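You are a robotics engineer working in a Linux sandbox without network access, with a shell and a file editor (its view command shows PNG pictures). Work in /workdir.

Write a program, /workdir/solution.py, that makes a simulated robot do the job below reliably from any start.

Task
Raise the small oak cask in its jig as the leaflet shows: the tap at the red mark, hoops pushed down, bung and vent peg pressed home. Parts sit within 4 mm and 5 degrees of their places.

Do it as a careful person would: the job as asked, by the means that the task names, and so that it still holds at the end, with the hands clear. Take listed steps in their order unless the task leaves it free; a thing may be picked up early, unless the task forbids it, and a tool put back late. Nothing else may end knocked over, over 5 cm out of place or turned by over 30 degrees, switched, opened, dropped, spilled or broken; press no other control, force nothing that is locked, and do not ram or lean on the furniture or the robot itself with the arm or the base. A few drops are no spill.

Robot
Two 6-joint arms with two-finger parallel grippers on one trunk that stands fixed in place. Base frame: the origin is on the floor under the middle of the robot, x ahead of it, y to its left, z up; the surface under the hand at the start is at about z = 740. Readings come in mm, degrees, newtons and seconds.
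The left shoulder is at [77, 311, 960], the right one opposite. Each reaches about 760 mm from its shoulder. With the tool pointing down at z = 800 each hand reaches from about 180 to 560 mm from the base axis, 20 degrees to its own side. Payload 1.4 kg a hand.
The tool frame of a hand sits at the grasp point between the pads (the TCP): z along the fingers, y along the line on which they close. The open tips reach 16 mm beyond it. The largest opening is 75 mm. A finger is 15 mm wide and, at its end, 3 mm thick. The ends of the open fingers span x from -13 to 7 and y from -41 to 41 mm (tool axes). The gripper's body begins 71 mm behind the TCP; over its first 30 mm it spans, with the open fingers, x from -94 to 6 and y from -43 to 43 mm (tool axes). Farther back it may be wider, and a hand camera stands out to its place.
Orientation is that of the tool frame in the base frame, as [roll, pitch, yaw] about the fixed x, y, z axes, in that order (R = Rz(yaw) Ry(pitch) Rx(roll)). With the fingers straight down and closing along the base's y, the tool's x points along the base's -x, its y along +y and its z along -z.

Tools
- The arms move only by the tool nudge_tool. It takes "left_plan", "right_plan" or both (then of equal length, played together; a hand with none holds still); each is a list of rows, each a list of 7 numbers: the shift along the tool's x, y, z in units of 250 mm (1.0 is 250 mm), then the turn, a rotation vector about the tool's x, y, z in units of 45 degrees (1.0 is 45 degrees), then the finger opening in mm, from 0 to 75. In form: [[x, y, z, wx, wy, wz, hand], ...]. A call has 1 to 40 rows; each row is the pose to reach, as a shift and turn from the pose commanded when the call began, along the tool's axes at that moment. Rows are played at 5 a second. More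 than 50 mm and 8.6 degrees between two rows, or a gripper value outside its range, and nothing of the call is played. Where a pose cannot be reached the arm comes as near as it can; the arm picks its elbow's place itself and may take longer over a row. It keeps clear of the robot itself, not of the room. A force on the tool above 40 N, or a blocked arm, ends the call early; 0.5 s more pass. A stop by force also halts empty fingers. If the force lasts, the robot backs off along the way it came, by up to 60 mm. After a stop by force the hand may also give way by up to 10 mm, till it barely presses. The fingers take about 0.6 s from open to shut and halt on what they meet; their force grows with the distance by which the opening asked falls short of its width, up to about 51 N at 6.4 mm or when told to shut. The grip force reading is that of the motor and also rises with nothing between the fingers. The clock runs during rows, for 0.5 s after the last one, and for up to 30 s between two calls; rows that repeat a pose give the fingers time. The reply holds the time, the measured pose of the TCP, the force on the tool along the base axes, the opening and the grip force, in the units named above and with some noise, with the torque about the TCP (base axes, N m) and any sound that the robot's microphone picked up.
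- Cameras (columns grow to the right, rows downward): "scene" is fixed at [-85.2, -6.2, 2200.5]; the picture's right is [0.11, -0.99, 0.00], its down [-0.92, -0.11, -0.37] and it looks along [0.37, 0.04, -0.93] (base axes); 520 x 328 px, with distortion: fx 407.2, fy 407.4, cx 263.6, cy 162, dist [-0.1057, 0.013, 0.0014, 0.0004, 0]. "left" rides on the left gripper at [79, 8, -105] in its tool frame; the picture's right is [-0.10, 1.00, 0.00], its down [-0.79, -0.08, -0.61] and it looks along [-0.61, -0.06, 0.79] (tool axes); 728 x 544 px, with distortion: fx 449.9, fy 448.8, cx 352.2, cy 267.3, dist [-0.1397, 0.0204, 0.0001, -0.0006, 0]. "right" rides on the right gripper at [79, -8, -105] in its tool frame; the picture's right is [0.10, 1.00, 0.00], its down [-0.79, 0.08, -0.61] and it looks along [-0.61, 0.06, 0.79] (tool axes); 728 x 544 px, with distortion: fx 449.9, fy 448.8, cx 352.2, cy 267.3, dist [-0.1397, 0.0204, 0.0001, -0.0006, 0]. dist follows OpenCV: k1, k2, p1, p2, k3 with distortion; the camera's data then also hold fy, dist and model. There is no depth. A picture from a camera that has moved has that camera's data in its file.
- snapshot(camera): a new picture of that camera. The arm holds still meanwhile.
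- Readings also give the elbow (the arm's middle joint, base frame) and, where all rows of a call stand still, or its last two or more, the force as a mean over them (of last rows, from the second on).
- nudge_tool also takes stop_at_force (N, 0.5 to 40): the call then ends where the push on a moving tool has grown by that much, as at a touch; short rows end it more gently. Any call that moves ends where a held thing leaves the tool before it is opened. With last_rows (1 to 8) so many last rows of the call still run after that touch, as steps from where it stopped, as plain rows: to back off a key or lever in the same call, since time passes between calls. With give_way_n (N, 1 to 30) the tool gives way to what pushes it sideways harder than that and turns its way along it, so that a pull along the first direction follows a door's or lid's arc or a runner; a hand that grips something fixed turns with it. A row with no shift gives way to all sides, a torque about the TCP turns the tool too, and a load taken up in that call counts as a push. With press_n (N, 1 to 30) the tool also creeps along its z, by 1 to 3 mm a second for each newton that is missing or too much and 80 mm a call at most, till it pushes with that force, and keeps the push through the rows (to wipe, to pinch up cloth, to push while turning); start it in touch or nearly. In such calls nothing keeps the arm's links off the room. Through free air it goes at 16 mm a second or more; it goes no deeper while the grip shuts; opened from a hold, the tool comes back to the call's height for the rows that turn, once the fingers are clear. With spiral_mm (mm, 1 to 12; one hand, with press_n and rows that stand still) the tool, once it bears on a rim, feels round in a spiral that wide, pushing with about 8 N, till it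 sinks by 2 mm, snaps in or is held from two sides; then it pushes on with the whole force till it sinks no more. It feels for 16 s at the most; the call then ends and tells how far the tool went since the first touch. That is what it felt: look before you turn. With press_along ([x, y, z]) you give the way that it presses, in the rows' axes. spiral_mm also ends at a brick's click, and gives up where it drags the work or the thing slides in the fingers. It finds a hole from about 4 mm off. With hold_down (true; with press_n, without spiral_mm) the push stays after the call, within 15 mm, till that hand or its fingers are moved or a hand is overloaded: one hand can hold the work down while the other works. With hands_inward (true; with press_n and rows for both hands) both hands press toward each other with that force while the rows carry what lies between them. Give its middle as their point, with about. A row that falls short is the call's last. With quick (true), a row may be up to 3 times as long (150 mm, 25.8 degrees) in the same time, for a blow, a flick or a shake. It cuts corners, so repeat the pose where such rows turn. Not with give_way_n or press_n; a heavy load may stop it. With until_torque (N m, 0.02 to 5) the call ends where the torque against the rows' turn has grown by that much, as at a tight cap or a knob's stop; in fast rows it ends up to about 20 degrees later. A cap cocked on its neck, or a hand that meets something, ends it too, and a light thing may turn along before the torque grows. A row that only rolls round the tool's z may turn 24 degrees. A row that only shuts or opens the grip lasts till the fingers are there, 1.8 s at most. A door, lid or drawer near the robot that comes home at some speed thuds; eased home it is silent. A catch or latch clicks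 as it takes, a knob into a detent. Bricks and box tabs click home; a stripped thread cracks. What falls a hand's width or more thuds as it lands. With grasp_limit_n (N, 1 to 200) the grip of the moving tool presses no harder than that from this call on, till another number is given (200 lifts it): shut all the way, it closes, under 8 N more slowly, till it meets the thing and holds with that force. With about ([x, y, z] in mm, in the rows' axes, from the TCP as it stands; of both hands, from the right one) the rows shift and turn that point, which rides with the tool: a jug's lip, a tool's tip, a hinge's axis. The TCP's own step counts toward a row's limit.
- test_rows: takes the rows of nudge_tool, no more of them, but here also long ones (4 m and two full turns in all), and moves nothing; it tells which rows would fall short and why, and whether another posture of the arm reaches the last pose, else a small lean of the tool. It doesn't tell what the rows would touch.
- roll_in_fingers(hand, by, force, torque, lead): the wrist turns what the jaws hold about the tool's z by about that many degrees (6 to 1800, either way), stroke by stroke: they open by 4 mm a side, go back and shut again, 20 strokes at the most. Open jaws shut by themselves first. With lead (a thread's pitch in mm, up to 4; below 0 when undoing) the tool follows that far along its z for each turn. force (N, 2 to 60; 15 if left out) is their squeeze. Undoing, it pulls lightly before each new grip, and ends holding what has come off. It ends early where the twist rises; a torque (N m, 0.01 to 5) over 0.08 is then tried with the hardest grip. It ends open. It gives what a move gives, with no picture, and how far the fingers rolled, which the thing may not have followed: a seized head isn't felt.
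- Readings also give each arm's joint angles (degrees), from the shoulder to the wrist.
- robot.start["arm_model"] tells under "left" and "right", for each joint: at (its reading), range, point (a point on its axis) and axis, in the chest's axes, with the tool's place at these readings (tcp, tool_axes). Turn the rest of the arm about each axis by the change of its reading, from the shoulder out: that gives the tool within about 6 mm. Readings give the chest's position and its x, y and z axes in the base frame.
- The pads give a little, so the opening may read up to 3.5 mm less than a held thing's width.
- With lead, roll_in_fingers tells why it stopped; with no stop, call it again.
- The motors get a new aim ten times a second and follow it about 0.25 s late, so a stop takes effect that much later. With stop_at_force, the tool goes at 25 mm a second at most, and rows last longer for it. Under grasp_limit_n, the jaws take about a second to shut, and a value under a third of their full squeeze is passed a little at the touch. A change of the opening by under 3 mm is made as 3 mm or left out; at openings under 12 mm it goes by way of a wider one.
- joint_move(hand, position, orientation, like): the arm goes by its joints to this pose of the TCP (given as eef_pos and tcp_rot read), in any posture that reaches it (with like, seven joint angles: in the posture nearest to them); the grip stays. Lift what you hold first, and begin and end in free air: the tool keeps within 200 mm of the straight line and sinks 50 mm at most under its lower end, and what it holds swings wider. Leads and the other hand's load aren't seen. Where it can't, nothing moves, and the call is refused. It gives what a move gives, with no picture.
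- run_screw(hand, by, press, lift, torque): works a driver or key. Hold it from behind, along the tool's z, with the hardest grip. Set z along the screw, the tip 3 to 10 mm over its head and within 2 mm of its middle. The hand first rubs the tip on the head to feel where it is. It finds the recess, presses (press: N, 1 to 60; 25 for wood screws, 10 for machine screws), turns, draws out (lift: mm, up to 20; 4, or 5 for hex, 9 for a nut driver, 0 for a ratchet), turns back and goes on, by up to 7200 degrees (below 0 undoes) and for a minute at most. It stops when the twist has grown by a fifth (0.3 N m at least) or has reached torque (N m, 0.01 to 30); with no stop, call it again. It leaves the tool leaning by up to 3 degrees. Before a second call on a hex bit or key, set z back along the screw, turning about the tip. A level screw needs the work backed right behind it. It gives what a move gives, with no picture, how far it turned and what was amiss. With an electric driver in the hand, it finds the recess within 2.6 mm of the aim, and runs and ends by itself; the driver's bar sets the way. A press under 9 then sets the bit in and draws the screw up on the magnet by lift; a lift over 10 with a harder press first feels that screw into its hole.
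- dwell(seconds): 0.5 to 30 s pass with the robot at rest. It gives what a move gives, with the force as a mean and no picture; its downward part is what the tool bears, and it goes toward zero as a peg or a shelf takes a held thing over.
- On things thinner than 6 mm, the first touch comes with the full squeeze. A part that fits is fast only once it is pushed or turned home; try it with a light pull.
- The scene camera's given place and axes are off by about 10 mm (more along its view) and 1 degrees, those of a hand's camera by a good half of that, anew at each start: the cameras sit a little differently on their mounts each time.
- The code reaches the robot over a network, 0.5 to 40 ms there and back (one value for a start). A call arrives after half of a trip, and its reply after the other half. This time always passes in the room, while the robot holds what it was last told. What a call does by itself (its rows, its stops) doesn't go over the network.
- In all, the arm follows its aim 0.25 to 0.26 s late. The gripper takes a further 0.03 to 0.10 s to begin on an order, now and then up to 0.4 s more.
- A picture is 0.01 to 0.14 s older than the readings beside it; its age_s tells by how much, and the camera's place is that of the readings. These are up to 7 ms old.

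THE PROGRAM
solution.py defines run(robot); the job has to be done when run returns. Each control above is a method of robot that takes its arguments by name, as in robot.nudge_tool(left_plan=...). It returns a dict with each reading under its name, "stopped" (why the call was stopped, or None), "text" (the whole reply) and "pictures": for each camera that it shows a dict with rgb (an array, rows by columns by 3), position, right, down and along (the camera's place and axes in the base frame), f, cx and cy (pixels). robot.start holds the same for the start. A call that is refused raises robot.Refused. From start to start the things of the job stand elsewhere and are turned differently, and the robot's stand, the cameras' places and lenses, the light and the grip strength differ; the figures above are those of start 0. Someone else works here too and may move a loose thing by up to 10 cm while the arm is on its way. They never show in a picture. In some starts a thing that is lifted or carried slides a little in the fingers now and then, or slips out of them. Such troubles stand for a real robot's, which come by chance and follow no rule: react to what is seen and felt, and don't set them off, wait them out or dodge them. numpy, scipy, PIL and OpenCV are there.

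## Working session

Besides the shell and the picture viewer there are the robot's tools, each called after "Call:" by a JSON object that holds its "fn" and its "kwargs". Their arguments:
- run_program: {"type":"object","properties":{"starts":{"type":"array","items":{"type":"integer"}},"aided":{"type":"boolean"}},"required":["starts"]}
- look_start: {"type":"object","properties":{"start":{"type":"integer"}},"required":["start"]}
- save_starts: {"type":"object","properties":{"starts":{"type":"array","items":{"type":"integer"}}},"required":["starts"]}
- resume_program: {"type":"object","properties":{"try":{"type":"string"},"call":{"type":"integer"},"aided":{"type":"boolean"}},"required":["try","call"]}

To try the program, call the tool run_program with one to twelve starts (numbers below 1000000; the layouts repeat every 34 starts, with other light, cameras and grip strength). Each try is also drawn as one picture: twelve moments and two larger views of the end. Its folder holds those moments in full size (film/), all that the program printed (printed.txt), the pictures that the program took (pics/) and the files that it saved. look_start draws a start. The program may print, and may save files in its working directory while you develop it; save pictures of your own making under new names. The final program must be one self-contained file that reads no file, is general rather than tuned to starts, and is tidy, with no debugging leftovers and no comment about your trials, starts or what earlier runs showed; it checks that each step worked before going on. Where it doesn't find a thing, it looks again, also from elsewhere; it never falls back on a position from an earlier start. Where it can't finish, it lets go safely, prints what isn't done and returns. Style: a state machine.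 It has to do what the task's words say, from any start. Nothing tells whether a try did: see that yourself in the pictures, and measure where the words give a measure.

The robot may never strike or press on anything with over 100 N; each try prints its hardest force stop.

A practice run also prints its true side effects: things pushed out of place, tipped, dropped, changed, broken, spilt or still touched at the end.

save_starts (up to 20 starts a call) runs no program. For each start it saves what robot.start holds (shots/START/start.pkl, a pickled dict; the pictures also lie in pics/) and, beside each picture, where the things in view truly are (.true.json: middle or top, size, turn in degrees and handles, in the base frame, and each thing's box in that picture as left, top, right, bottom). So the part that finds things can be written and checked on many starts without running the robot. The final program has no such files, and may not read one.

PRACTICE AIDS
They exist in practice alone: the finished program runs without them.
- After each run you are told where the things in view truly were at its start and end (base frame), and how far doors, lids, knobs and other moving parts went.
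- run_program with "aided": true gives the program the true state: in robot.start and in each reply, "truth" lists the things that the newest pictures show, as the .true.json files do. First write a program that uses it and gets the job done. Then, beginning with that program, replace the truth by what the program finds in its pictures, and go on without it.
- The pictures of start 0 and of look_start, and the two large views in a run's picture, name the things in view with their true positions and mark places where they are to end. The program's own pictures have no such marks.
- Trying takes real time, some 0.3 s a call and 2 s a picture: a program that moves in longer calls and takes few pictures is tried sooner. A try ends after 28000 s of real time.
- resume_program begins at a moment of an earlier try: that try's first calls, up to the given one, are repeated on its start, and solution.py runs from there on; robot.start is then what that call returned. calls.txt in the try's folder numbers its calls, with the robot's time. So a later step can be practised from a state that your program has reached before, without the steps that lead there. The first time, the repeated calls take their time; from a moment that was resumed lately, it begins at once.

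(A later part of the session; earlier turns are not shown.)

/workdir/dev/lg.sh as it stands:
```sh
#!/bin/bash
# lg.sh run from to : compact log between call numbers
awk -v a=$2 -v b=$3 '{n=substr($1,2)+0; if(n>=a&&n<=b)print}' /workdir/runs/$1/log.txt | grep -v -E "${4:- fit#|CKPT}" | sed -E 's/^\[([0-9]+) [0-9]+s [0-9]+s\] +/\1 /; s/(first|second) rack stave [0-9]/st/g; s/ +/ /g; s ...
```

```bash
cd /workdir/dev; ./lg.sh 048_start55 425 516 "CKPT|bear|steer|watch" 190; ls ../runs/048_start55 | head -30; ls ../runs/048_start55/pics | wc -l; cat show.py
```

```text
425 fit#221 align ['425_left'] first rack 0.95/0.00/32 st 0.85/0.61/40 [-0.2 0.5 0.2 0.1 -0.1 0.1]
425 fit#222 locate ['425_left'] first rack 0.95/0.00/32 st 0.85/0.60/39 st 0.88/0.39/52 [-0.3 -0.9 0.1 -0.6 0.2 -0.5] [0. -0.1 0. 0. 0. 0.]
425 fit#223 locate ['425_left'] first rack 0.94/0.00/32 st 0.85/0.60/39 st 0.89/0.38/51 [-0.9 -2.3 1.2 -1.5 0.5 -0.9] [0.1 0.1 -0.3 0.1 0. 0.]
425 locate st 0.88/0.39/52
426 reached st left lean 15 skew 0 err [0.1 -1.1 -1.1]
427 shut 7.50
429 picked st left w 7.50 q [10.9 21.9 75.4 70.8 -13.8 -62.2]
437 fit#224 align ['435_right'] jig 0.96/0.90/91 first iron hoop 0.85/0.61/22 bottom 0.80/0.82/15 [-2.7 0.6 0.5 0.2 0.1 0.1]
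437 fit#225 align ['437_left'] jig 0.79/0.29/8 first iron hoop 0.48/0.27/3 bottom 0.82/0.74/19 [-0.2 -0.8 -1.1 -0.2 0.3 0.1]
437 fit#226 locate ['435_right', '437_left'] jig 0.96/0.89/99 first iron hoop 0.83/0.70/27 bottom 0.87/0.84/33 st 0.91/0.70/110 [-2. 1.6 -0.4 -1. 0.6 0.9] [0. -0. 0. 0. -0. -0.] [0.4 1.1 -0.
437 locate st 0.91/0.70/110 9 [15.9 -12.1 32.1] [0.9 -1. -0.7]
441 fit#227 align ['441_right'] jig 0.97/0.87/96 first iron hoop 0.83/0.68/21 bottom 0.70/0.78/9 [0.4 0.1 0. -0. 0.1 -0.]
441 fit#228 locate ['441_right'] jig 0.97/0.87/96 first iron hoop 0.83/0.73/18 bottom 0.70/0.78/9 st 0.88/0.85/35 [-0.5 0.1 1.1 -0.1 0.2 -0.] [0. 0. -0. 0. -0. -0.]
441 locate st 0.88/0.85/35 9 [7.7 1.3 25.] [0.4 -0.4 -0.4]
452 fit#229 align ['452_right'] jig 0.97/0.84/95 first iron hoop 0.75/0.64/23 bottom 0.61/0.77/9 [0.1 -0.2 -0.1 -0. 0.1 -0.]
452 fit#230 locate ['452_right'] jig 0.98/0.85/95 first iron hoop 0.81/0.74/18 bottom 0.70/0.77/9 st 0.95/0.76/51 [0.5 -0.7 0.9 0.1 5.2 -0.4] [0.3 0.1 -0.2 -0. -0. -0.]
452 locate st 0.95/0.76/51 9 [0.5 -0.7 0.9] [0.1 5.2 -0.4]
453 DONE st jig ('oak stave', array([14., -2., -0.]), -126.0, 5) 5---0342-5
453 STATE fetch st left pinch 0 lean 25 from None slot 8
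456 fit#231 align ['456_left'] first rack 0.79/0.00/8 [-1.4 -3.5 -1.5 -0.1 0.1 -0.]
456 fit#232 locate ['456_left'] first rack 0.78/0.00/8 st 0.81/0.45/36 [0.2 1.8 -0. -0.4 -0.6 -1.2] [-0.7 -1.4 -3.7 -0.8 -0.1 0.2]
456 fit#233 locate ['456_left'] first rack 0.79/0.00/8 st 0.84/0.44/37 [3.1 7.9 -0.4 2.2 -2.1 -0.] [-1.6 -3.6 -1.9 0.2 -0.2 -0.]
456 locate st 0.81/0.45/36
459 fit#234 align ['459_left'] first rack 0.82/0.00/10 [-0.8 0. 0.2 0. 0. -0.]
459 fit#235 locate ['459_left'] first rack 0.82/0.00/10 st 0.87/0.36/41 [-0.4 -0. 0.2 0.3 0. -0.6] [-0.5 0.6 -0.9 0.1 0. 0.]
459 fit#236 locate ['459_left'] first rack 0.81/0.00/9 st 0.87/0.37/40 [-0.8 0. 0.8 0.2 0.1 -0.8] [-0.5 0.4 -0.4 0. 0. -0.]
459 locate st 0.87/0.36/41
460 reached st left lean 25 skew 0 err [0.1 1.3 0.2]
461 shut 7.50
463 picked st left w 7.50 q [20.2 28.3 66.7 64.6 -20. -51.1]
468 fit#237 align ['466_right'] jig 0.97/0.85/95 first iron hoop 0.80/0.67/19 bottom 0.71/0.77/9 [-1.7 0.5 0.3 0.1 0.3 -0.]
468 fit#238 align ['468_left'] jig 0.47/0.59/2 [-1.6 0.9 -1. 0.1 0.3 0.1]
468 fit#239 locate ['466_right', '468_left'] jig 0.97/0.86/98 first iron hoop 0.81/0.67/19 bottom 0.79/0.78/14 st 0.91/0.64/95 [1.7 1.3 2.6 -2. -1.2 0.9] [0.1 0. -0.1 -0. -0. -0.] [-2.6 0.5 
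468 fit#240 locate ['466_right', '468_left'] jig 0.97/0.86/98 first iron hoop 0.81/0.67/19 bottom 0.71/0.77/9 st 0.92/0.65/98 [2.7 1.2 2.1 -2. -1.5 1.1] [0.1 0.1 -0.1 -0. -0. -0.] [-3.5 0.2 
468 locate st 0.91/0.64/95 8 [40.8 -3.4 25.8] [-1.2 -2.3 0.3]
471 fit#241 align ['471_right'] jig 0.96/0.75/87 first iron hoop 0.81/0.71/18 bottom 0.65/0.77/10 [-0.1 0. 0.1 0. 0. -0.]
471 fit#242 locate ['471_right'] jig 0.96/0.75/88 first iron hoop 0.81/0.71/17 bottom 0.65/0.77/10 st 0.80/0.80/21 [-0.1 -0.2 0.3 0.1 0.3 -0.] [-0.1 0.1 0. -0. 0. 0.]
471 locate st 0.80/0.80/21 8 [15.3 0. 27.1] [0.1 0. 0.3]
474 fit#243 align ['474_right'] jig 0.97/0.84/93 first iron hoop 0.75/0.72/16 bottom 0.65/0.77/10 [0.2 -0.2 0. 0.1 -0. -0.]
474 fit#244 locate ['474_right'] jig 0.97/0.84/93 first iron hoop 0.78/0.72/17 bottom 0.66/0.77/10 st 0.92/0.67/22 [-0.2 -0.1 0.3 0. -0.1 -0.] [-0.1 -0. 0. 0. 0. 0.]
474 locate st 0.92/0.67/22 8 [5.8 0. 26.7] [-0.1 0. -0.1]
487 fit#245 align ['487_right'] jig 0.96/0.83/95 first iron hoop 0.76/0.74/16 bottom 0.64/0.77/10 [-0. 0.2 -0. -0.1 -0. 0.1]
487 fit#246 locate ['487_right'] jig 0.96/0.82/95 first iron hoop 0.76/0.74/16 bottom 0.65/0.77/10 [0. 0. 0. 0. 0. 0.] [-0. 0. -0. -0. 0. 0.]
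487 fit#247 locate ['487_right'] jig 0.96/0.82/95 first iron hoop 0.76/0.74/16 bottom 0.65/0.77/10 [0. 0. 0. 0. 0. 0.] [-0. 0. -0. -0. 0. 0.]
487 locate st None 8 [-0. 0. 0.] [0. 0. 0.]
487 STATE inspect
490 fit#248 align ['490_left'] jig 0.95/0.73/67 first iron hoop 0.77/0.82/21 bottom 0.88/0.85/28 [-0.1 0.9 -0.6 0. -0.1 -0.]
490 leans [3.6 3. 5.8 0. 0. 2.4 3.6 4.8 2.2 3.6] 4---034523 clarity [4. -0. 0. 0. 0. 5. 4. 4. 4. 4.]
493 fit#249 align ['493_left'] jig 0.90/0.66/39 first iron hoop 0.67/0.83/32 bottom 0.91/0.85/50 [-0.8 0.5 0.5 0. -0.5 0.]
493 leans [4.2 7.6 0. 0. 0. 2.2 0. 1.6 2.8 0.] 4---034523 clarity [2. 0. 0. -0. 5. 5. 1. -0. 6. -0.]
494 DONE st jig ('oak stave', array([12., -2., 0.]), -162.0, 2) 4---034523
494 STATE fetch st left pinch 0 lean 60 from None slot 3
497 fit#250 align ['497_left'] st 0.65/0.05/10 [5.4 -0.3 -1.7 -0.1 0.3 0.1]
497 fit#251 locate ['497_left'] st 0.11/0.03/7 st 0.32/0.07/16 [1.1 -0. 0.1 -0. 1.5 0.] [1.1 0.4 0.6 0.2 0. 0.4]
497 fit#252 locate ['497_left'] st 0.00/0.06/6 st 0.41/0.33/19 [4.1 2.5 0.3 1.2 4.8 -1.6] [0.5 -0.1 0.1 0.6 -0.1 0.1]
497 locate st None
497 TROUBLE fetch 1 Trouble('the st is not where it was')
497 STATE recover
497 STATE search
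511 stand second rack [398.1 -128.7] -111.11
511 recognise True 3 36 [404.1 -170.2 748.6] tilt 89.83 z [0.4 0.9 0.] x [-0. 0. 1.] ('oak stave', array([-10., -7., 72.]), -111.0, 2)
516 recognise True 5 17 [403.8 -170.4 748.4] tilt 89.69 z [0.4 0.9 0.] x [-0. 0. 1.] ('oak stave', array([-10., -7., 73.]), -111.0, 2)
calls.txt
ckpt_0061.pkl
ckpt_0087.pkl
ckpt_0118.pkl
ckpt_0131.pkl
ckpt_0165.pkl
ckpt_0200.pkl
ckpt_0236.pkl
ckpt_0270.pkl
ckpt_0305.pkl
ckpt_0348.pkl
ckpt_0383.pkl
ckpt_0419.pkl
ckpt_0453.pkl
ckpt_0494.pkl
ckpt_0517.pkl
ckpt_0645.pkl
ckpt_0677.pkl
ckpt_0706.pkl
film
film.png
fits.pkl
log.txt
pics
printed.txt
solution.py
564
from off import *
r=Run(sys.argv[1]); ks=[]
for a in sys.argv[2:]:
    if a.startswith('-'): continue
    ks+=list(range(int(a.split(':')[0]),int(a.split(':')[1]))) if ':' in a else [int(a)]
o=dict(a[1:].split('=') for a in sys.argv[2:] if a.startswith('-'))
sc=float(o.get('s',1)); crop=tuple(map(int,o['c'].split(','))) if 'c' in o else None
ims=[im[:int(440*sc)] if not crop else im for k in ks for im in r.show(k,sc,crop,not o.get('b'))]
sheet(ims,'/workdir/pics/a.png',int(o.get('n',2)),None,float(o.get('z',1)))
```

```bash
cd /workdir/dev; cat src/60_cell.py src/70_grasp.py
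```

```text
class Cell:
    """The two arms, their cameras, and what is known of the things on the table."""

    def __init__(self, robot):
        self.robot = robot
        self.bodies = {}
        self.jig_free, self.snapped = True, False
        self.leaflet = Body("leaflet", Shape().box(0, 200, -170, 430, -20, 330, "unknown", False), on_table(738, 0) @ turn(1, 14))
        self.fences = [self.leaflet, fence(-300, 135, -600, 600, 0, 905), fence(-300, 70, -135, 135, 0, 1700),
                       fence(0, 1200, -1200, -575, 0, 930)]
        self.arms = {hand: Arm(self, hand) for hand in HANDS}

    def other(self, arm):
        return self.arms[HANDS[arm.hand == "left"]]

    def nearest(self, spot):
        """The arm whose base is nearer to a spot."""
        return min(self.arms.values(), key=lambda arm: norm(arm.kinematics.base[:2] - spot[:2]))

    def add(self, name, shape, at):
        self.bodies[name] = Body(name, shape, at)
        return self.bodies[name]

    def staves(self):
        return [body for body in self.bodies.values() if body.shape in (STAVE, TAP_STAVE)]

    def group(self, stand):
        """A stand and all that sits in it."""
        return [body for body in self.bodies.values() if stand is not None and stand in (body, body.stand)]

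    @contextmanager
    def without(self, *bodies):
        """Leaves bodies out of the known things for a while."""
        kept = self.bodies
        self.bodies = {name: body for name, body in kept.items() if body not in bodies}
        try:
            yield
        finally:
            self.bodies = kept

    @contextmanager
    def wary(self):
        """Keeps the arms above anything that may stand on the table unknown."""
        self.fences.append(fence(150, 900, -700, 800, 700, 912))
        try:
            yield
        finally:
            self.fences.pop()

    def note(self, reply):
        self.snapped = self.snapped or "snap" in reply["text"].partition("heard")[2]
        for arm in self.arms.values():
            arm.read(reply)
        return reply

    def gaps(self, points, radii, skip=(), floor=TABLE):
        """Least distance of each set of spheres from the table and the things on it."""
        flat, sizes = points.reshape(-1, 3), np.broadcast_to(radii, points.shape[:-1]).ravel()
        gap = np.minimum(flat[:, 2] - sizes - floor, 80)
        for body in [*self.bodies.values(), *self.fences]:
            if body not in skip:
                box = apply(body.pose, body.shape.corners)
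                near = np.flatnonzero(((flat > box.min(0) - 90) & (flat < box.max(0) + 90)).all(1))
                if len(near):
                    gap[near] = np.minimum(gap[near], body.shape.distance(apply(inv(body.pose), flat[near]), sizes[near]))
        return gap.reshape(points.shape[:-1]).min(-1)

    # looking

    def view_of(self, arm, picture):
        view = View(picture, arm.tool() @ arm.calibration.mount(), arm.hand)
        view.q, view.fingers = arm.q.copy(), hand_shape(round(arm.width, 1))
        view.blockers = self.other(arm).bodies()
        view.cover(apply(arm.tool(), view.fingers.corners[:64].reshape(8, 8, 3)))
        return view

    def look(self, arm):
        self.note(self.robot.dwell(seconds=0.5))
        return self.view_of(arm, self.robot.snapshot(camera=arm.hand)["pictures"][arm.hand])

    def own_hand(self, view):
        return Body("hand", view.fingers, view.pose @ inv(self.arms[view.hand].calibration.mount()))

    def scene(self, view):
        return [*self.bodies.values(), *view.blockers, self.own_hand(view), self.leaflet]

    def renew(self, views):
        """Gives earlier views the camera poses of the present calibration."""
        for view in views:
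            calibration = self.arms[view.hand].calibration
            view.pose = calibration.tool(view.q) @ calibration.mount()

    def viewpoints(self, arm, target, distance, elevation, count=6000, row=140):
        """Free postures from which the arm's camera has the target near the given row of its picture."""
        rng = np.random.default_rng(len(self.bodies))
        azimuth = heading(target - arm.kinematics.base) + rng.uniform(-110, 110, count)
        cameras = (shift(*target) @ turn(2, azimuth) @ turn(1, 90 + rng.uniform(*elevation, count))
                   @ shift(0, 0, -rng.uniform(*distance, count)) @ turn(2, rng.uniform(-180, 180, count))
                   @ turn(0, -np.degrees(np.arctan((267 - row) / 450))))
        q, room = arm.solve(cameras @ inv(arm.calibration.mount()))
        q = q[room > 7][:300]
        return q[arm.gaps(q, skip=[self.other(arm)]) > 22] if len(q) else q

    def visible(self, arm, q, points, skip):
        """For each posture and point, whether the arm's camera would see the point."""
        mount = arm.calibration.mount()
        cameras = arm.tool(q) @ mount
        seen = apply(inv(cameras), points)
        x, y = seen[..., 0] / seen[..., 2], seen[..., 1] / seen[..., 2]
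        shown = (seen[..., 2] > 60) & (np.abs(x) < 0.78) & (y > -0.58) & (y < 0.33)
        shown &= np.isinf(hand_shape(round(arm.opening)).cast(mount[:3, 3], unit(seen).reshape(-1, 3) @ mount[:3, :3].T)[0]).reshape(x.shape)
        tall = [body for body in self.bodies.values() if body not in skip and body.shape.half[2] > 20] + self.other(arm).bodies()
        for k, point in enumerate(points):
            shown[:, k] &= cast(tall, point, unit(cameras[:, :3, 3] - point))[0] > norm(seen[:, k])
        return shown

    def park(self, arm):
        """Takes the arm out of the other's way, to its own side."""
        side = 1 if arm.hand == "left" else -1
        arm.local = np.eye(4)
        arm.travel(np.r_[18.0 * side, arm.FOLDED], opening=None if arm.held else 75)

    # calibration

    def sight_fingers(self, view):
        calibration = self.arms[view.hand].calibration
        hand, kept = self.own_hand(view), view.pose
        view.pose = hand.pose @ calibration.nominal
        loose = Loose(view, 1.3 * calibration.SIGMA[6:12])
        result = fit([view], [hand], lambda view: [hand, *self.bodies.values()], [loose], [loose])[hand]
        if result.share > 0.6:
            calibration.mounts.append((inv(hand.pose) @ view.pose, weight_of(loose.covariance, [0.2] * 3 + [0.1] * 3)))
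        view.pose = kept

    def sight_jig(self, view):
        """Finds the jig in a view without trusting the camera's pose; returns where it appears to stand."""
        calibration = self.arms[view.hand].calibration
        known = self.bodies.get("jig")
        middle, reach = (known.pose[:2, 3], (70, 70)) if known else ((560, 50), (330, 420))
        yaws = heading(known.pose[:, 0]) + np.arange(-9, 10, 3) if known else np.arange(-180, 180, 6)
        for at, _ in candidates([view], JIG, yaws, middle, reach, 1, step=2.5 if known else 4.0):
            jig = Body("jig", JIG, at)
            sight = apply(inv(at), view.pose[:3, 3])
            line = turn(2, heading(sight)) @ turn(1, np.degrees(np.arccos(unit(sight)[2])))
            loose = Loose(jig, [5, 5, 18, 3, 3, 3], shift(0, 0, 14) @ line)
            others = [body for body in self.bodies.values() if body is not known]
            fit([view], [jig], lambda view: [jig, self.own_hand(view), *view.blockers, *others], [loose], [loose])
            kept, loose = view.pose, Loose(view, [12, 12, 12, 3, 3, 3])
            result = fit([view], [jig], lambda view: [jig, self.own_hand(view), *view.blockers, *others], [loose])[jig]
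            seen, view.pose = inv(jig.pose) @ view.pose, kept
            if result.share > 0.7 and result.faint > 0.45 and result.count > 40:
                calibration.sightings.append((view.q, seen, weight_of(loose.covariance, [0.5] * 3 + [0.08] * 3)))
                return at
        return None

    def calibrate(self, arm, distance, count):
        """Looks at the jig from postures that differ as much as they can from those used so far."""
        jig, views = self.bodies["jig"], []
        options = self.viewpoints(arm, jig.pose[:3, 3] + 20 * UP, distance, (40, 88))
        options = options[arm.gaps(options) > 22]
        options = options[self.visible(arm, options, apply(jig.pose, JIG.skin()[:24]), [jig]).mean(1) > 0.75]
        chosen, spread = [], np.array([0.5, 1, 1, 1.3, 1.3, 0.6])
        used = [q for q, _, _ in arm.calibration.sightings] or [arm.q]
        while len(chosen) < min(count, len(options)):
            chosen.append(options[cdist(options * spread, np.array(used + chosen) * spread).min(1).argmax()])
        while chosen:
            try:
                arm.travel(chosen.pop(int(np.argmin(norm((chosen - arm.q) * arm.LEVER)))))
            except NoWay:
                continue
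            views.append(self.look(arm))
            if len(arm.calibration.mounts) < 5:
                self.sight_fingers(views[-1])
            self.sight_jig(views[-1])
            jig.pose = arm.calibration.update(jig.pose, np.array([30, 30, 5]) * self.jig_free)
        return views


# ---------------------------------------------------------------- choosing grasps

class Pinch:
    """The ways to pinch a part: at spots on its top whose y is the closing line, leaning about that line.

    With a skew the fingers come down turned by so many degrees, and their squeeze turns the part square to them.
    """

    def __init__(self, spots, width, depth, clearance, lift, skews=(0,), cost=0.0, squeeze=200):
        self.width, self.depth, self.lift, self.squeeze = width, depth, lift, squeeze
        skew, flip, lean = grid(skews, [0, 180], np.arange(-20, 71, 5))
        ahead = 3.5 * np.clip(lean / 30, -1, 1)
        tools = (shift(0, 0, (5.1 - np.abs(ahead)) * np.abs(np.sin(np.radians(lean))) - depth)
                 @ turn(2, flip) @ DOWN @ turn(1, -lean) @ shift(-1.2 - ahead, 0, -15.8))
        spots = spots.reshape(-1, 1, 4, 4)
        self.poses, self.holds = [(spots @ each).reshape(-1, 4, 4) for each in (turn(2, skew) @ tools, tools)]
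        self.ups = np.repeat(spots[:, 0, :3, 2], len(tools), axis=0)
        self.leans, self.skews = np.tile(lean, len(spots)), np.tile(skew, len(spots))
        self.costs = (self.leans / 35) ** 2 + (self.skews / 35) ** 2 + cost
        self.opening = width + 2 * clearance


AROUND = turn(2, np.arange(0, 360, 10))
PINCHES = {
    IRON: Pinch(AROUND @ shift(0, 63.7, 20), 2, 11, 11, 30),
    COPPER: Pinch(AROUND @ shift(0, 68.5, 16), 2, 10, 11, 30),
    BOTTOM: Pinch(shift([-26, -13, 0, 13, 26], 0, 22), 16, 13, 10, 30),
    HEAD: Pinch(AROUND[:18] @ shift(0, 0, 21), 37.5, 12, 10, 30),
    BUNG: Pinch(AROUND[:18] @ shift(0, 0, 28), 29, 10, 9, 30, squeeze=30),
    PEG: Pinch(AROUND[:18] @ shift(0, 0, 36.5), 12, 13, 9, 30),
}
TURNING = Pinch(shift([-15, 0, 15], 0, 22), 16, 12.5, 29.5, 30, np.arange(-60, 61, 10))
BY_FACES = Pinch(shift(57.6, 0, 150) @ turn(2, 90), 8.0, 17.5, 11, 36)
BY_SIDES = Pinch(shift(59.3, 0, 150), 38, 16, 8, 34, cost=1.0)
BY_TIP = Pinch(shift(59.3, 0, 150), 38, 10, 8, 34, cost=5.0)
STAVE_PINCHES = BY_FACES, BY_SIDES, BY_TIP
ALONG = shift(0, 0, [50, 65, 80, 95])
BY_EDGES = Pinch(ALONG[:, None] @ shift([70, 52.8], 0, 0) @ turn(2, [0, 180]) @ turn(1, 90), 42, 12.5, 9, 45)
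BY_BELLY = Pinch(shift(61.4, [21, -21], 78) @ turn(2, [90, -90]) @ turn(1, 90), 16, 22, 11, 45)
LYING_PINCHES = {
    STAVE: (BY_EDGES, BY_BELLY),
    TAP_STAVE: (BY_EDGES, BY_BELLY),
    BUNG: (Pinch(AROUND @ shift(14.6, 0, 21) @ turn(1, 90), 29, 21, 10, 35, squeeze=30),),
    PEG: (Pinch(AROUND @ shift(6, 0, 28) @ turn(1, 90), 12, 9.5, 10, 35),),
}
RELEASE = 9.0
AWKWARD = 60.0      # the cost of a grasp for which the part must first be moved


def lying(body):
    return body.shape in LYING_PINCHES and tilt(body.pose) > 45


def raised(T, lift):
    """A pose moved up by a height, or along a vector."""
    return shift(*(lift if np.ndim(lift) else lift * UP)) @ T


def strain(arm, tools, lift):
    """Postures for tool poses and for the same poses lifted, and a cost that grows toward the joints' limits."""
    q, room = arm.calibration.solve(np.stack([tools, raised(tools, lift)]))
    room = np.minimum(room, (q[..., 2] - 12) / 3).min(0)
    return q, np.where(room > 3.5, 7 / np.maximum(room, 1), np.inf)


def nearness(gap, least):
    return np.where(gap > least, 2 / np.maximum(gap, 0.5), np.inf)


def rate(arm, tools, width, lift, skip=(), least=1.5):
    """What each tool pose costs an arm that comes from above; endless where it cannot be taken."""
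    q, cost = strain(arm, tools, lift)
    able = np.isfinite(cost)
    if able.any():
        with arm.unbiased():
            gap = arm.gaps(q[:, able], width, (*skip, arm.cell.other(arm)), loaded=False).min(0)
        cost[able] += nearness(gap, least)
    return cost


def plan_hooking(cell):
    """The azimuth toward which the copper hoop is best hooked over the leaning staves.

    With it come the hoop's shifts from the cask's axis that leave most room: hooked, and drawn across.
    """
    tops = np.concatenate([apply(stave.pose, ring(61, 150, 21)[[-1, 0, 1]]) for stave in cell.staves()])
    tops, plans = (tops - cell.bodies["jig"].pose[:3, 3]) * [1, 1, 0], []
    shifts = np.stack(grid(np.arange(-17, 18), np.arange(-17, 18), [0]), -1)
    for azimuth in range(0, 360, 9):
        toward = np.cos(np.radians(heading(tops) - azimuth))
        spans = [cdist(shifts, points).max(1) for points in (tops[toward > -0.05], np.where(toward[:, None] > 0.3, 61 * unit(tops), tops))]
        least = [span.min() for span in spans]
        plans.append((max(least) + 0.2 * sum(least), azimuth, *(shifts[span.argmin()] for span in spans)))
    return min(plans, key=lambda plan: plan[0])[1:]


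def cheapest(arm, body, pinch, holds, costs, targets):
    """The least total cost over holds and targets, with the index of each.

    The copper hoop is best held across from where it is hooked, so that the inner finger has room.
    """
    tools = targets[:, None] @ holds
    costs = costs + np.zeros(tools.shape[:2])
    if body.shape is COPPER:
        costs += np.maximum(40 + (tools - targets[:, None])[..., :3, 3] @ turn(2, plan_hooking(arm.cell)[0])[:3, 0], 0) / 8
    bound = strain(arm, tools, pinch.lift)[1] + costs
    order = np.argsort(bound, axis=None)[:np.isfinite(bound).sum()]
    for first in range(0, len(order), 200):
        target, hold = np.unravel_index(order[first:first + 200], bound.shape)
        total = costs[target, hold] + rate(arm, tools[target, hold], pinch.width + RELEASE, pinch.lift, [body], 0.3)
        if np.isfinite(total).any():
            return total.min(), hold[total.argmin()], target[total.argmin()]
    return np.inf, None, None


def grasp_costs(arm, body, pinch):
    """What each way of pinching a body from above costs; the fingers may touch a lid itself."""
    costs, up = pinch.costs.copy(), pinch.ups @ body.pose[2, :3]
    above = up >= max(up.max() - 0.005, 0.7)
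    skip = [body] * (body.shape in (BOTTOM, HEAD))
    costs[above] += np.minimum(rate(arm, body.pose @ pinch.poses[above], pinch.opening, pinch.lift, skip), AWKWARD)
    return np.where(above, costs, np.inf)


class Move:
    """An arm, a body, and one way of pinching it.

    A stave's move names its slot and, if the stave lies, the other arm's move that lifts it. A move that only
    shifts a part on the table names the spots that will do.
    """

    def __init__(self, arm, body, pinch, index, cost):
        self.arm, self.body, self.pinch, self.cost = arm, body, pinch, cost
        self.grasp, self.hold = pinch.poses[index], pinch.holds[index]
        self.slot, self.lifting, self.spots = None, None, None


def best_move(moves):
    return min(moves, key=lambda move: move.cost, default=None)


def plan_move(cell, body, targets):
    """The cheapest arm and grasp for moving a body to one of some targets; None if there is none."""
    moves = []
    for arm, pinch in itertools.product(cell.arms.values(), LYING_PINCHES[body.shape] if lying(body) else [PINCHES[body.shape]]):
        costs = grasp_costs(arm, body, pinch)
        able = np.flatnonzero(np.isfinite(costs))
        cost, hold, _ = cheapest(arm, body, pinch, pinch.holds[able], costs[able], targets)
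        if np.isfinite(cost):
            moves.append(Move(arm, body, pinch, able[hold], cost))
    return best_move(moves)


def ready(move):
    """Whether there is a move, and its part can be taken as it lies."""
    return move is not None and move.cost < AWKWARD


def plan_turn(cell, body, targets):
    """The cheapest skewed squeeze after which the bottom can be moved to a target; None if there is none."""
    moves = []
    for arm in cell.arms.values():
        costs = grasp_costs(arm, body, TURNING)
        for skew in set(TURNING.skews) - {0}:
            index = np.where(TURNING.skews == skew, costs, np.inf).argmin()
            move = Move(arm, body, TURNING, index, costs[index])
            with cell.without(body):
                later = plan_move(cell, Body(body.name, BOTTOM, body.pose @ move.grasp @ inv(move.hold)), targets) if ready(move) else None
            if ready(later):
                move.cost += 2 * later.cost
                moves.append(move)
    return best_move(moves)


MEETINGS = on_table(*grid(range(300, 551, 50), range(-150, 251, 50), range(0, 360, 20), range(110, 311, 40))) @ shift(*-FOOT)


def meeting(arm, stave, giving, taking):
    """A free posture in which the other arm holds a stave out upright to an arm; None if there is none.

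    Giving and taking are the strains of the two arms at the meeting places.
    """
    cell, giver, cost = arm.cell, arm.cell.other(arm), giving[1] + taking[1]
    order = np.argsort(cost)[:np.isfinite(cost).sum()]
    for k in order[::len(order) // 40 + 1]:
        with giver.unbiased(), arm.unbiased():
            spheres = giver.spheres(giving[0][:1, k], 65), arm.spheres(taking[0][0, k], BY_FACES.opening)
        load = apply(MEETINGS[k], stave.shape.skin()), 0.0
        if apart(*spheres)[0] > 35 and all(cell.gaps(*each, [stave]) > 25 for each in (*spheres, load)):
            return giving[0][0, k]
    return None


def plan_offers(arm, stave):
    """For some of an arm's grasps by the faces, the other arm's cheapest move that picks a lying stave up for it."""
    giver, offers = arm.cell.other(arm), {}
    wanted = {k: strain(arm, MEETINGS @ BY_FACES.poses[k], BY_FACES.lift) for k in np.flatnonzero(np.isin(BY_FACES.leans, (20, 30, 40, 50)))}
    moves = [Move(giver, stave, pinch, k, cost) for pinch in LYING_PINCHES[stave.shape]
             for k, cost in enumerate(grasp_costs(giver, stave, pinch)) if np.isfinite(cost) and pinch.leans[k] % 10 == 0]
    for move in sorted(moves, key=lambda move: move.cost):
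        giving = strain(giver, MEETINGS @ move.hold, 0)
        offers.update({k: move for k in wanted if k not in offers and meeting(arm, stave, giving, wanted[k]) is not None})
    return offers
```

View /workdir/runs/048_start55/film.png

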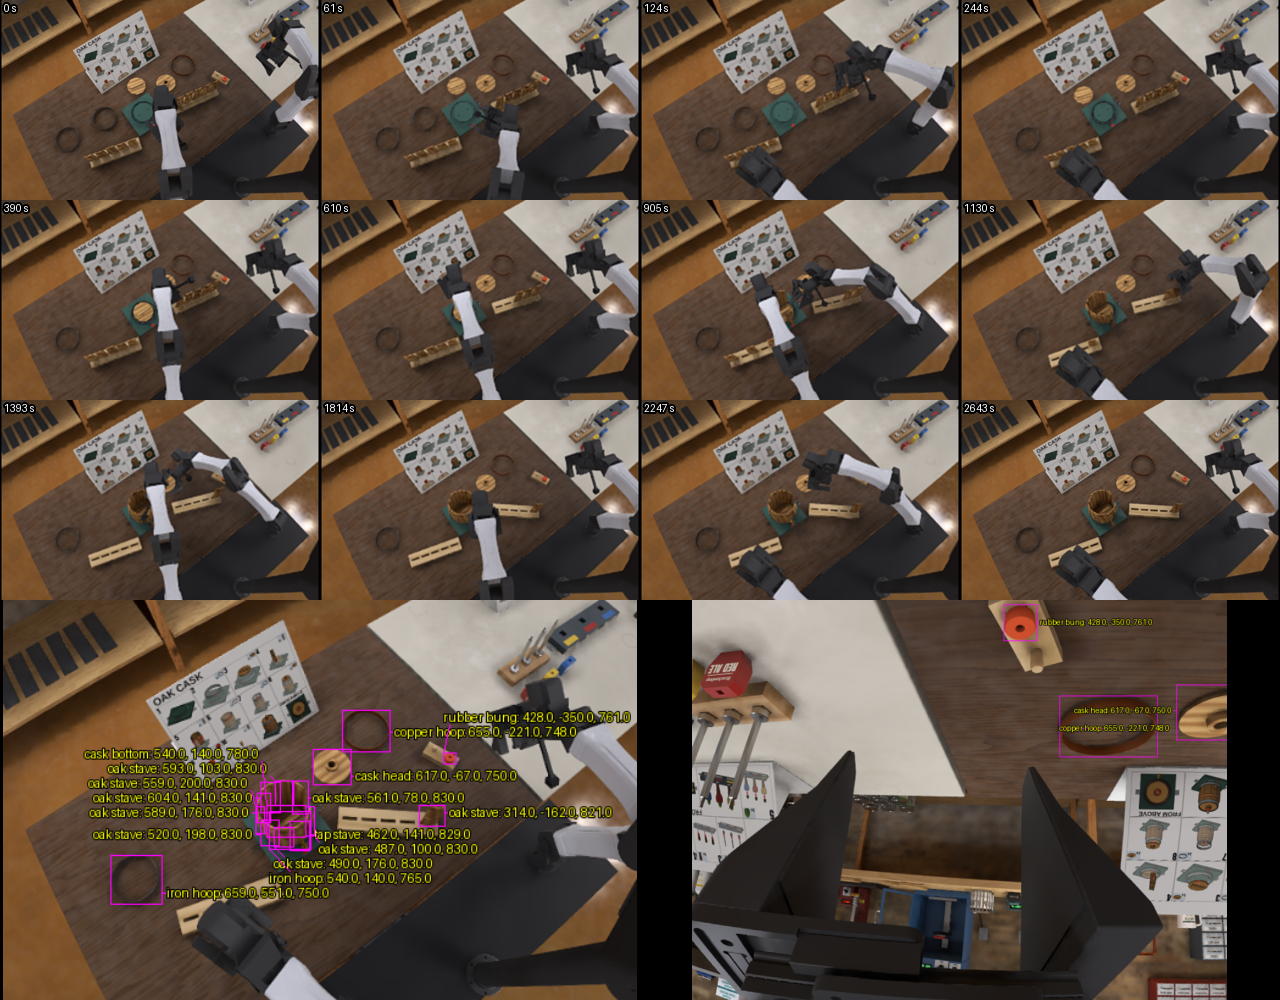

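```bash
cd /workdir/dev; grep -E "STATE fetch|DONE|reached|watch from" ../runs/048_start55/log.txt | awk '{n=substr($1,2)+0; if(n>160&&n<500)print}' | sed -E 's/^\[([0-9]+) [0-9]+s [0-9]+s\] +/\1 /; s/ +/ /g' | cut -c1-120; cat off.py ck.py; cat ../runs/048_start55/calls.txt | sed -n 490,500p | cut -c1-200
```

```text
165 DONE bottom jig ('cask bottom', array([13., -2., 0.]), -90.0, 0) ----------
165 STATE fetch second rack stave 0 left pinch 0 lean 20 from None slot 0
173 reached second rack stave 0 left lean 20 skew 0 err [-1.1 -0.6 -0.5]
178 watch from [-216. -109. 70.4]
200 DONE second rack stave 0 jig ('tap stave', array([11., -3., -1.]), -90.0, 5) 5---------
200 STATE fetch second rack stave 1 left pinch 0 lean 40 from None slot 3
210 reached second rack stave 1 left lean 40 skew 0 err [ 0.3 0. -1.8]
215 watch from [ -58.5 -179.7 162.9]
236 DONE second rack stave 1 jig ('oak stave', array([11., -2., 0.]), 18.0, 3) 5--3------
236 STATE fetch second rack stave 1 left pinch 1 lean 40 from 3 slot 5
245 reached second rack stave 1 left lean 40 skew 0 err [ 0.6 -1.3 3.9]
250 watch from [ 7.6 -259.9 77.4]
270 DONE second rack stave 1 jig ('oak stave', array([13., 0., -0.]), 90.0, 1) 2----1----
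270 STATE fetch second rack stave 2 left pinch 0 lean 45 from None slot 3
278 reached second rack stave 2 left lean 45 skew 0 err [ 0.8 0.2 -0. ]
284 watch from [ -58.3 -179.5 159.5]
305 DONE second rack stave 2 jig ('oak stave', array([12., -3., 0.]), 18.0, 5) 2--5-0----
305 STATE fetch second rack stave 2 right pinch 0 lean 55 from 3 slot 4
314 reached second rack stave 2 right lean 55 skew 0 err [ 0.5 -1.3 0.1]
319 watch from [-137.8 131.1 199. ]
348 DONE second rack stave 2 jig ('oak stave', array([12., -2., 0.]), 55.0, 2) 2---20----
348 STATE fetch first rack stave 1 left pinch 0 lean 35 from None slot 6
355 reached first rack stave 1 left lean 35 skew 0 err [0.5 0.2 1.1]
361 watch from [-153.3 -154.6 139.4]
383 DONE first rack stave 1 jig ('oak stave', array([14., -1., -1.]), 127.0, 4) 2---154---
383 STATE fetch first rack stave 3 left pinch 0 lean 25 from None slot 7
391 reached first rack stave 3 left lean 25 skew 0 err [-0.4 -0.6 0.3]
396 watch from [-141. -195.9 132.8]
419 DONE first rack stave 3 jig ('oak stave', array([13., -3., -0.]), 162.0, 2) 3---0452--
419 STATE fetch first rack stave 2 left pinch 0 lean 15 from None slot 9
426 reached first rack stave 2 left lean 15 skew 0 err [ 0.1 -1.1 -1.1]
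433 watch from [-243.4 -35.6 74.5]
453 DONE first rack stave 2 jig ('oak stave', array([14., -2., -0.]), -126.0, 5) 5---0342-5
453 STATE fetch first rack stave 0 left pinch 0 lean 25 from None slot 8
460 reached first rack stave 0 left lean 25 skew 0 err [0.1 1.3 0.2]
464 watch from [-262.2 -60.1 76.6]
488 watch from [-22.4 48. 222.6]
491 watch from [-35.4 35. 267. ]
494 DONE first rack stave 0 jig ('oak stave', array([12., -2., 0.]), -162.0, 2) 4---034523
494 STATE fetch second rack stave 4 left pinch 0 lean 60 from None slot 3
from core import *
import glob,os,json,re
SH={k:v for k,v in list(globals().items()) if isinstance(v,Shape)}
def unsh(s):
    if isinstance(s,str): return SH[s]
    o=Shape(); o.planes,o.kinds,o.tubes,o.edges=s[1:5]; o._cover(s[5]); return o
class Run:
    def __init__(s,name):
        s.dir=glob.glob('/workdir/runs/%s*'%name)[0] if not os.path.isdir('/workdir/runs/'+name) else '/workdir/runs/'+name
        D=pickle.load(open(s.dir+'/fits.pkl','rb')); s.fits,s.log=D[:2]
        s.files=sorted([f for f in glob.glob(s.dir+'/pics/*.png') if not os.path.basename(f).startswith('000')],key=lambda f:int(os.path.basename(f).split('_')[0]))
        s.snaps=[int(l.split()[0]) for l in open(s.dir+'/calls.txt') if 'snapshot' in l]
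        ks=[v[0]['k'] for r in s.fits for v in r['views'] if 'k' in v[0]]; s.skip=len(s.files)-1-max(ks) if ks and 'RESUME' in open(s.dir+('/log.txt' if os.path.exists(s.dir+'/log.txt') else '/printed.txt')).read(300) else 0
        if len(D)>2: s.skip=len(s.files)-D[2]
        s.start=int(s.dir.split('start')[-1].split('_')[0])
    def rgb(s,meta):
        n,c=meta['id'].split('_'); n=int(n)
        f=s.dir+'/pics/000_%s.png'%c if n==0 else s.files[meta['k']+s.skip if 'k' in meta else s.snaps.index(n)]
        return cv2.imread(f)[:,:,::-1].copy()
    def view(s,meta,at,hand): 
        v=View(dict(meta,rgb=s.rgb(meta)),at,hand); v.meta=meta; return v
    def survey(s):
        V,jig,cal=s.log[0]; st=pickle.load(open('/workdir/shots/%d/start.pkl'%(s.start%34),'rb')); cell=Cell(SimpleNamespace(start=st))
        for h,a in cell.arms.items(): a.calibration.values,a.calibration.sightings,a.calibration.mounts=cal[h]
        cell.add('jig',JIG,jig); out=[]
        for meta,at,hand,q,bl in V:
            v=s.view(meta,at,hand); v.q=q; v.fingers=hand_shape(75); v.blockers=[Body(n,unsh(x),p) for n,x,p in bl]; v.cover(cell.own_hand(v)); out.append(v)
        return cell,out
    def show(s,k,scale=1,crop=None,after=True):
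        r=s.fits[k]; B=[Body(n,unsh(x),p1 if after else p0) for n,x,p0,p1 in r['B']]; out=[]
        for (meta,at,hand,sc),at1 in zip(r['views'],r['after']):
            v=s.view(meta,at1 if after else at,hand); im=overlay(v,[B[i] for i in r['bodies']],[B[i] for i in sc],scale,crop)
            cv2.putText(im:=np.ascontiguousarray(im),'#%d %s'%(k,meta['id']),(4,34),0,0.55,(0,255,255),1,cv2.LINE_AA); out.append(im)
        return out
def refit(r,k,sig=None,pre=None):
    rec=r.fits[k]; B=[Body(n,unsh(x),p0.copy()) for n,x,p0,p1 in rec['B']]; V=[]; SC={}
    for meta,at,hand,sc in rec['views']:
        v=r.view(meta,at.copy(),hand); V.append(v); SC[v]=[B[i] for i in sc]
    get=lambda key:V[key[1]] if key[0]=='v' else B[key[1]]
    L=[];C=[]
    for j,(keys,sigma,frame,co) in enumerate(rec['loose']):
        t=get(keys[0]); p=inv(t.pose)@frame
        if j==0 and pre is not None: t.pose=t.pose@pre
        l=Loose(t,sig if sig is not None and j==0 else sigma,p,[get(x) for x in keys[1:]]); L.append(l)
        if co: C.append(l)
    res=fit(V,[B[i] for i in rec['bodies']],lambda v:SC[v],L,C); return res,L,B,V,SC
from off import *
import io
def load(run,n):
    G={k:v for k,v in vars(sys.modules['core']).items()}
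    class U(pickle.Unpickler):
        def persistent_load(s,k): return SimpleNamespace(start=None) if k=='ROBOT' else list(PINCHES.values())[int(k[3:])] if k[:3]=='PIN' and k[3:].isdigit() else list(LYING_PINCHES.values())[int(k[3:])][0] if k[:3]=='LIE' else G['Job' if k=='Job2' else k]
        def find_class(s,m,n): return G['Job' if n=='Job2' else n] if m=='<run_path>' else super().find_class(m,n)
    return U(io.BytesIO(pickle.load(open(f'/workdir/runs/{run}/ckpt_{n:04d}.pkl','rb'))[2])).load()
490 1060.9 s snapshot
491 1063.8 s nudge_tool
492 1064.8 s dwell
493 1064.8 s snapshot
494 1066.1 s dwell
495 1072.5 s nudge_tool
496 1073.5 s dwell
497 1073.6 s snapshot
498 1082.0 s nudge_tool
499 1090.9 s nudge_tool
500 1092.2 s nudge_tool
```

```bash
cd /workdir/dev; ls ../runs/048_start55/film; python -c "
import cv2,glob,numpy as np
fs=sorted(glob.glob('../runs/048_start55/film/*'))
ims=[cv2.imread(f) for f in fs]; print([i.shape for i in ims][:3])
h,w=ims[0].shape[:2]
cr=[cv2.resize(i[int(.25*h):int(.62*h),int(.45*w):int(.82*w)],None,fx=2.2,fy=2.2,interpolation=cv2.INTER_CUBIC) for i in ims[3:9]]
cv2.imwrite('../pics/a.png',np.vstack([np.hstack(cr[:3]),np.hstack(cr[3:])]))
"; grep -E "align.*second rack" ../runs/048_start55/log.txt | cut -c1-220 | head -12
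```

```text
00_0s.png
01_61s.png
02_124s.png
03_244s.png
04_390s.png
05_610s.png
06_905s.png
07_1130s.png
08_1393s.png
09_1814s.png
10_2247s.png
11_2643s.png
[(400, 640, 3), (400, 640, 3), (400, 640, 3)]
[169 391s 30s]  fit#113 align ['169_left'] second rack 0.94/0.00/34 second rack stave 1 0.03/0.59/12 [-1.2  3.3 -1.   0.6  1.3  0.3]
[172 396s 31s]  fit#116 align ['172_left'] second rack 0.95/0.00/35 second rack stave 1 0.28/0.46/15 [-0.5 -0.7 -0.1  0.2  0.1  0.1]
[204 469s 36s]  fit#127 align ['204_left'] second rack 0.22/0.00/35 second rack stave 2 0.16/0.14/10 second rack stave 3 0.00/0.00/5 [-12.    2.1   0.5   0.5   0.2  -0.1]
[207 474s 37s]  fit#130 align ['207_left'] second rack 0.03/0.00/20 second rack stave 2 0.00/0.27/8 second rack stave 3 0.00/0.44/1 [-4.5  0.8  0.7 -0.  -0.1 -0.2]
[274 617s 46s]  fit#154 align ['274_left'] second rack 0.39/0.00/8 second rack stave 3 0.44/0.60/9 second rack stave 4 0.87/0.69/23 [20.  -1.6  3.1  0.7  0.3  3.7]
[277 622s 47s]  fit#157 align ['277_left'] second rack 0.45/0.00/10 second rack stave 3 0.32/0.67/10 second rack stave 4 0.73/0.69/10 [-1.6  2.3 -0.6  0.4 -0.2  0.1]
[497 1073s 82s]  fit#250 align ['497_left'] second rack stave 3 0.65/0.05/10 [ 5.4 -0.3 -1.7 -0.1  0.3  0.1]
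[680 1445s 138s]  fit#380 align ['680_right'] second rack stave 4 0.25/0.00/10 [-0.8  0.4 -0.1 -0.  -0.  -0. ]
[709 1544s 161s]  fit#418 align ['709_right'] second rack stave 4 0.00/0.00/11 [0. 0. 0. 0. 0. 0.]
```

View /workdir/pics/a.png

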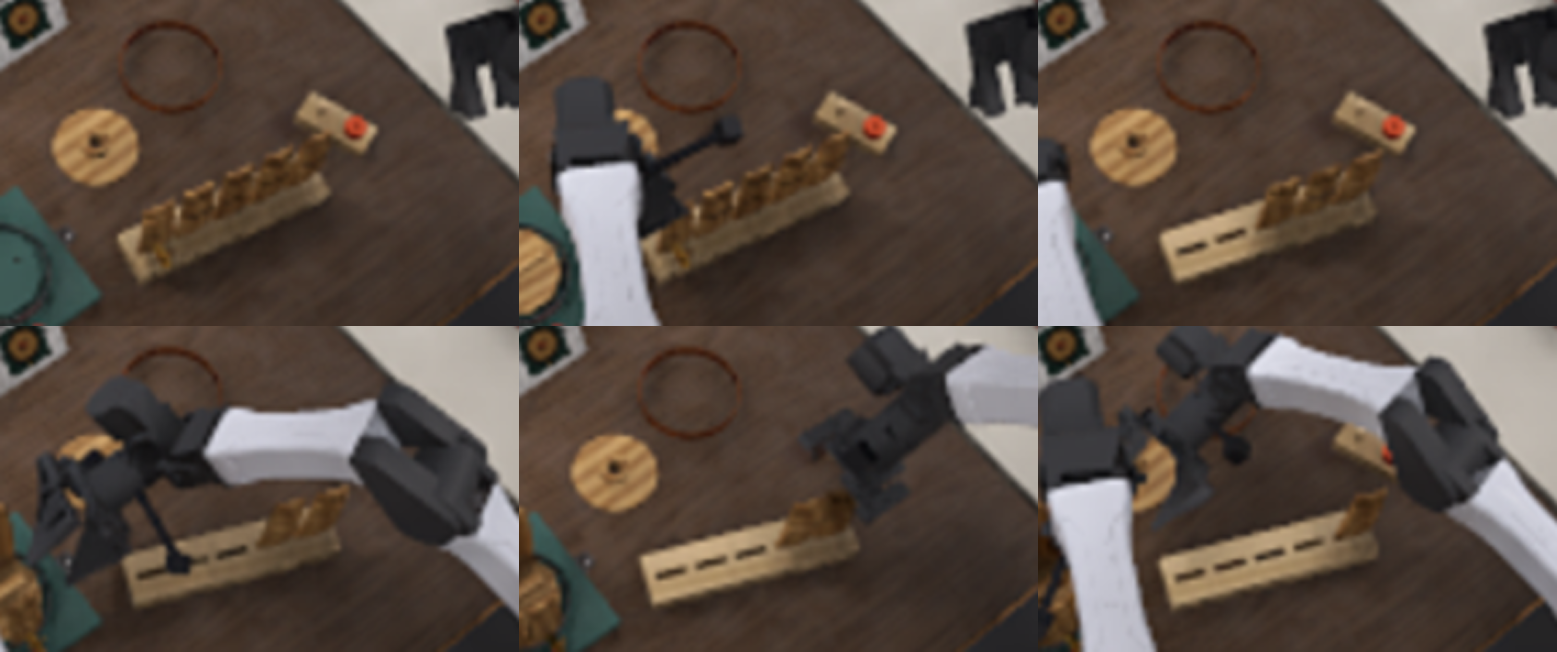

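```bash
cd /workdir/dev; ./lg.sh 048_start55 165 213 "CKPT|bear|steer|watch" 210; ./lg.sh 048_start55 270 282 "CKPT|bear|steer|watch" 210; python show.py 048_start55 114 117 128 131 -n=2 -s=0.8
```

```text
165 DONE bottom jig ('cask bottom', array([13., -2., 0.]), -90.0, 0) ----------
165 STATE fetch st left pinch 0 lean 20 from None slot 0
169 fit#113 align ['169_left'] second rack 0.94/0.00/34 st 0.03/0.59/12 [-1.2 3.3 -1. 0.6 1.3 0.3]
169 fit#114 locate ['169_left'] second rack 0.94/0.00/34 st 0.03/0.55/13 st 0.22/0.60/24 [2.1 -0.2 0.1 -0.1 -0.6 -2.2] [-0. -0.4 -0.6 0.3 -0. 0.1]
169 fit#115 locate ['169_left'] second rack 0.95/0.00/34 st 0.04/0.56/13 st 0.78/0.51/27 [-0.7 -0.9 0.5 -0.7 -0.4 -4.1] [0.1 -0.1 -0.8 0.2 -0. -0.]
169 locate st 0.78/0.51/27
172 fit#116 align ['172_left'] second rack 0.95/0.00/35 st 0.28/0.46/15 [-0.5 -0.7 -0.1 0.2 0.1 0.1]
172 fit#117 locate ['172_left'] second rack 0.95/0.00/34 st 0.29/0.44/15 st 0.65/0.36/25 [0.3 0.1 0. -0.4 0.4 -3.2] [-0. 0. -0.3 0. 0. 0.1]
172 fit#118 locate ['172_left'] second rack 0.95/0.00/33 st 0.29/0.44/15 st 0.22/0.51/24 [2.6 4.1 -0.1 0.7 -0.2 3.7] [0. 0.1 -0.2 0.1 -0. 0.]
172 locate st 0.65/0.36/25
173 reached st left lean 20 skew 0 err [-1.1 -0.6 -0.5]
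174 shut 7.90
176 picked st left w 7.90 q [-30.5 43.9 47.7 78.1 18.9 -103.8]
182 fit#119 align ['180_right'] jig 0.94/0.89/72 first iron hoop 0.76/0.61/29 bottom 0.71/0.77/20 [-2.6 0.3 -0.5 -0. 0.2 -0.1]
182 fit#120 align ['182_left'] jig 0.99/0.75/86 first iron hoop 0.82/0.86/45 bottom 0.93/0.80/29 [-0.2 -1.8 -0.6 0.1 -0. -0.2]
182 fit#121 locate ['180_right', '182_left'] jig 0.97/0.85/163 first iron hoop 0.83/0.81/73 bottom 0.94/0.85/46 st 0.88/0.57/91 [-1.5 2. 2. 1. -4.7 0.] [0.1 0.2 -0.1 -0. -0. -0.1] [0.2 -0.1 0.3 0.1 0.1 0.]
182 fit#122 locate ['180_right', '182_left'] jig 0.97/0.85/163 first iron hoop 0.84/0.80/72 bottom 0.94/0.85/46 st 0.89/0.60/88 [-1.5 1.6 1.3 0. -4.2 -0.2] [0. 0.2 -0.1 -0. -0. -0.1] [0.1 -0. 0.2 0. 0.1 0.]
182 locate st 0.88/0.57/91 0 [6.3 -9. 28.4] [-4.5 0.9 -0.]
186 fit#123 align ['186_right'] jig 0.95/0.89/72 first iron hoop 0.86/0.62/28 bottom 0.87/0.84/18 [0.1 -0.1 0.2 0. -0. 0.1]
186 fit#124 locate ['186_right'] jig 0.94/0.88/72 first iron hoop 0.85/0.63/26 bottom 0.85/0.83/14 st 0.87/0.71/75 [-1.1 0.1 -0.6 -0. -0.1 -0.] [-0. -0.1 -0. 0. 0. 0.1]
186 locate st 0.87/0.71/75 0 [6.3 -1.9 27.] [-0.2 -0.1 0.]
199 fit#125 align ['199_right'] jig 0.95/0.89/72 first iron hoop 0.82/0.68/23 bottom 0.85/0.81/12 [0.2 0.1 0.1 -0.1 0.1 -0.]
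199 fit#126 locate ['199_right'] jig 0.95/0.89/72 first iron hoop 0.82/0.76/19 bottom 0.85/0.82/13 st 0.94/0.69/56 [0. -0.1 -0.2 1. 3.3 1.9] [-0. 0.1 -0. 0. -0. -0.]
199 locate st 0.94/0.69/56 0 [0. -0.1 -0.2] [1. 3.3 1.9]
200 DONE st jig ('tap stave', array([11., -3., -1.]), -90.0, 5) 5---------
200 STATE fetch st left pinch 0 lean 40 from None slot 3
204 fit#127 align ['204_left'] second rack 0.22/0.00/35 st 0.16/0.14/10 st 0.00/0.00/5 [-12. 2.1 0.5 0.5 0.2 -0.1]
204 fit#128 locate ['204_left'] second rack 0.07/0.00/18 st 0.39/0.25/10 st 0.00/0.15/8 st 0.00/0.10/10 st 0.50/0.49/13 [1.4 -1.3 -0.1 0.8 0.6 -1.6] [-0.1 -7.1 -2.9 0.8 0.3 -0.9]
204 fit#129 locate ['204_left'] second rack 0.07/0.00/18 st 0.48/0.23/9 st 0.00/0.13/6 st 0.11/0.18/9 st 0.57/0.58/17 [2.7 0.5 0.6 -1.9 0.4 -4.2] [-0.3 -6. -5.5 0.1 1.1 -1.3]
204 locate st 0.57/0.58/17
207 fit#130 align ['207_left'] second rack 0.03/0.00/20 st 0.00/0.27/8 st 0.00/0.44/1 [-4.5 0.8 0.7 -0. -0.1 -0.2]
207 fit#131 locate ['207_left'] second rack 0.01/0.00/20 st 0.50/0.27/13 st 0.23/0.26/5 st 0.67/0.58/20 [-0.7 0.8 0.3 -0.1 0.2 -2.3] [0.3 -1.1 -0.7 0.2 0.1 -0.]
207 fit#132 locate ['207_left'] second rack 0.02/0.00/20 st 0.51/0.25/13 st 0.19/0.26/5 st 0.68/0.61/21 [-1.8 2.7 1.1 0.8 0.6 -2.7] [0.4 -1.7 -0.5 0.1 -0.1 -0.2]
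207 locate st 0.67/0.58/20
210 reached st left lean 40 skew 0 err [0.3 0. -1.8]
211 shut 7.50
213 picked st left w 7.50 q [-39.2 44.3 40.8 70.2 33.7 60.7]
270 DONE st jig ('oak stave', array([13., 0., -0.]), 90.0, 1) 2----1----
270 STATE fetch st left pinch 0 lean 45 from None slot 3
274 fit#154 align ['274_left'] second rack 0.39/0.00/8 st 0.44/0.60/9 st 0.87/0.69/23 [20. -1.6 3.1 0.7 0.3 3.7]
274 fit#155 locate ['274_left'] second rack 0.39/0.00/8 st 0.56/0.48/13 st 0.78/0.66/11 st 0.55/0.49/15 [-1.5 0.6 0.2 -0.6 -0.9 -2.3] [-5.1 -7.5 -4.1 -1. 0.1 1.9]
274 fit#156 locate ['274_left'] second rack 0.39/0.00/8 st 0.50/0.53/14 st 0.80/0.68/12 st 0.45/0.50/14 [1.7 -0.3 1.1 -0.2 -2.6 -3.2] [-3.6 -5.2 -2.7 -0.6 0.1 1.3]
274 locate st 0.55/0.49/15
277 fit#157 align ['277_left'] second rack 0.45/0.00/10 st 0.32/0.67/10 st 0.73/0.69/10 [-1.6 2.3 -0.6 0.4 -0.2 0.1]
277 fit#158 locate ['277_left'] second rack 0.48/0.00/10 st 0.56/0.55/8 st 0.72/0.73/12 st 0.67/0.49/22 [-2.1 -0.3 -0.1 0.2 0.5 -1.] [-0.1 -1.6 -1. 0.1 -0.1 -0.3]
277 fit#159 locate ['277_left'] second rack 0.48/0.00/10 st 0.61/0.58/8 st 0.76/0.74/14 st 0.81/0.55/17 [-4.3 2.6 1.7 -0.4 2.3 -5.2] [-0.2 -0.4 -1.3 0.1 -0. -0.1]
277 locate st 0.81/0.55/17
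278 reached st left lean 45 skew 0 err [0.8 0.2 -0.]
279 shut 7.50
281 picked st left w 7.50 q [-42.4 52.2 27.2 76.2 40.2 64.3]
```

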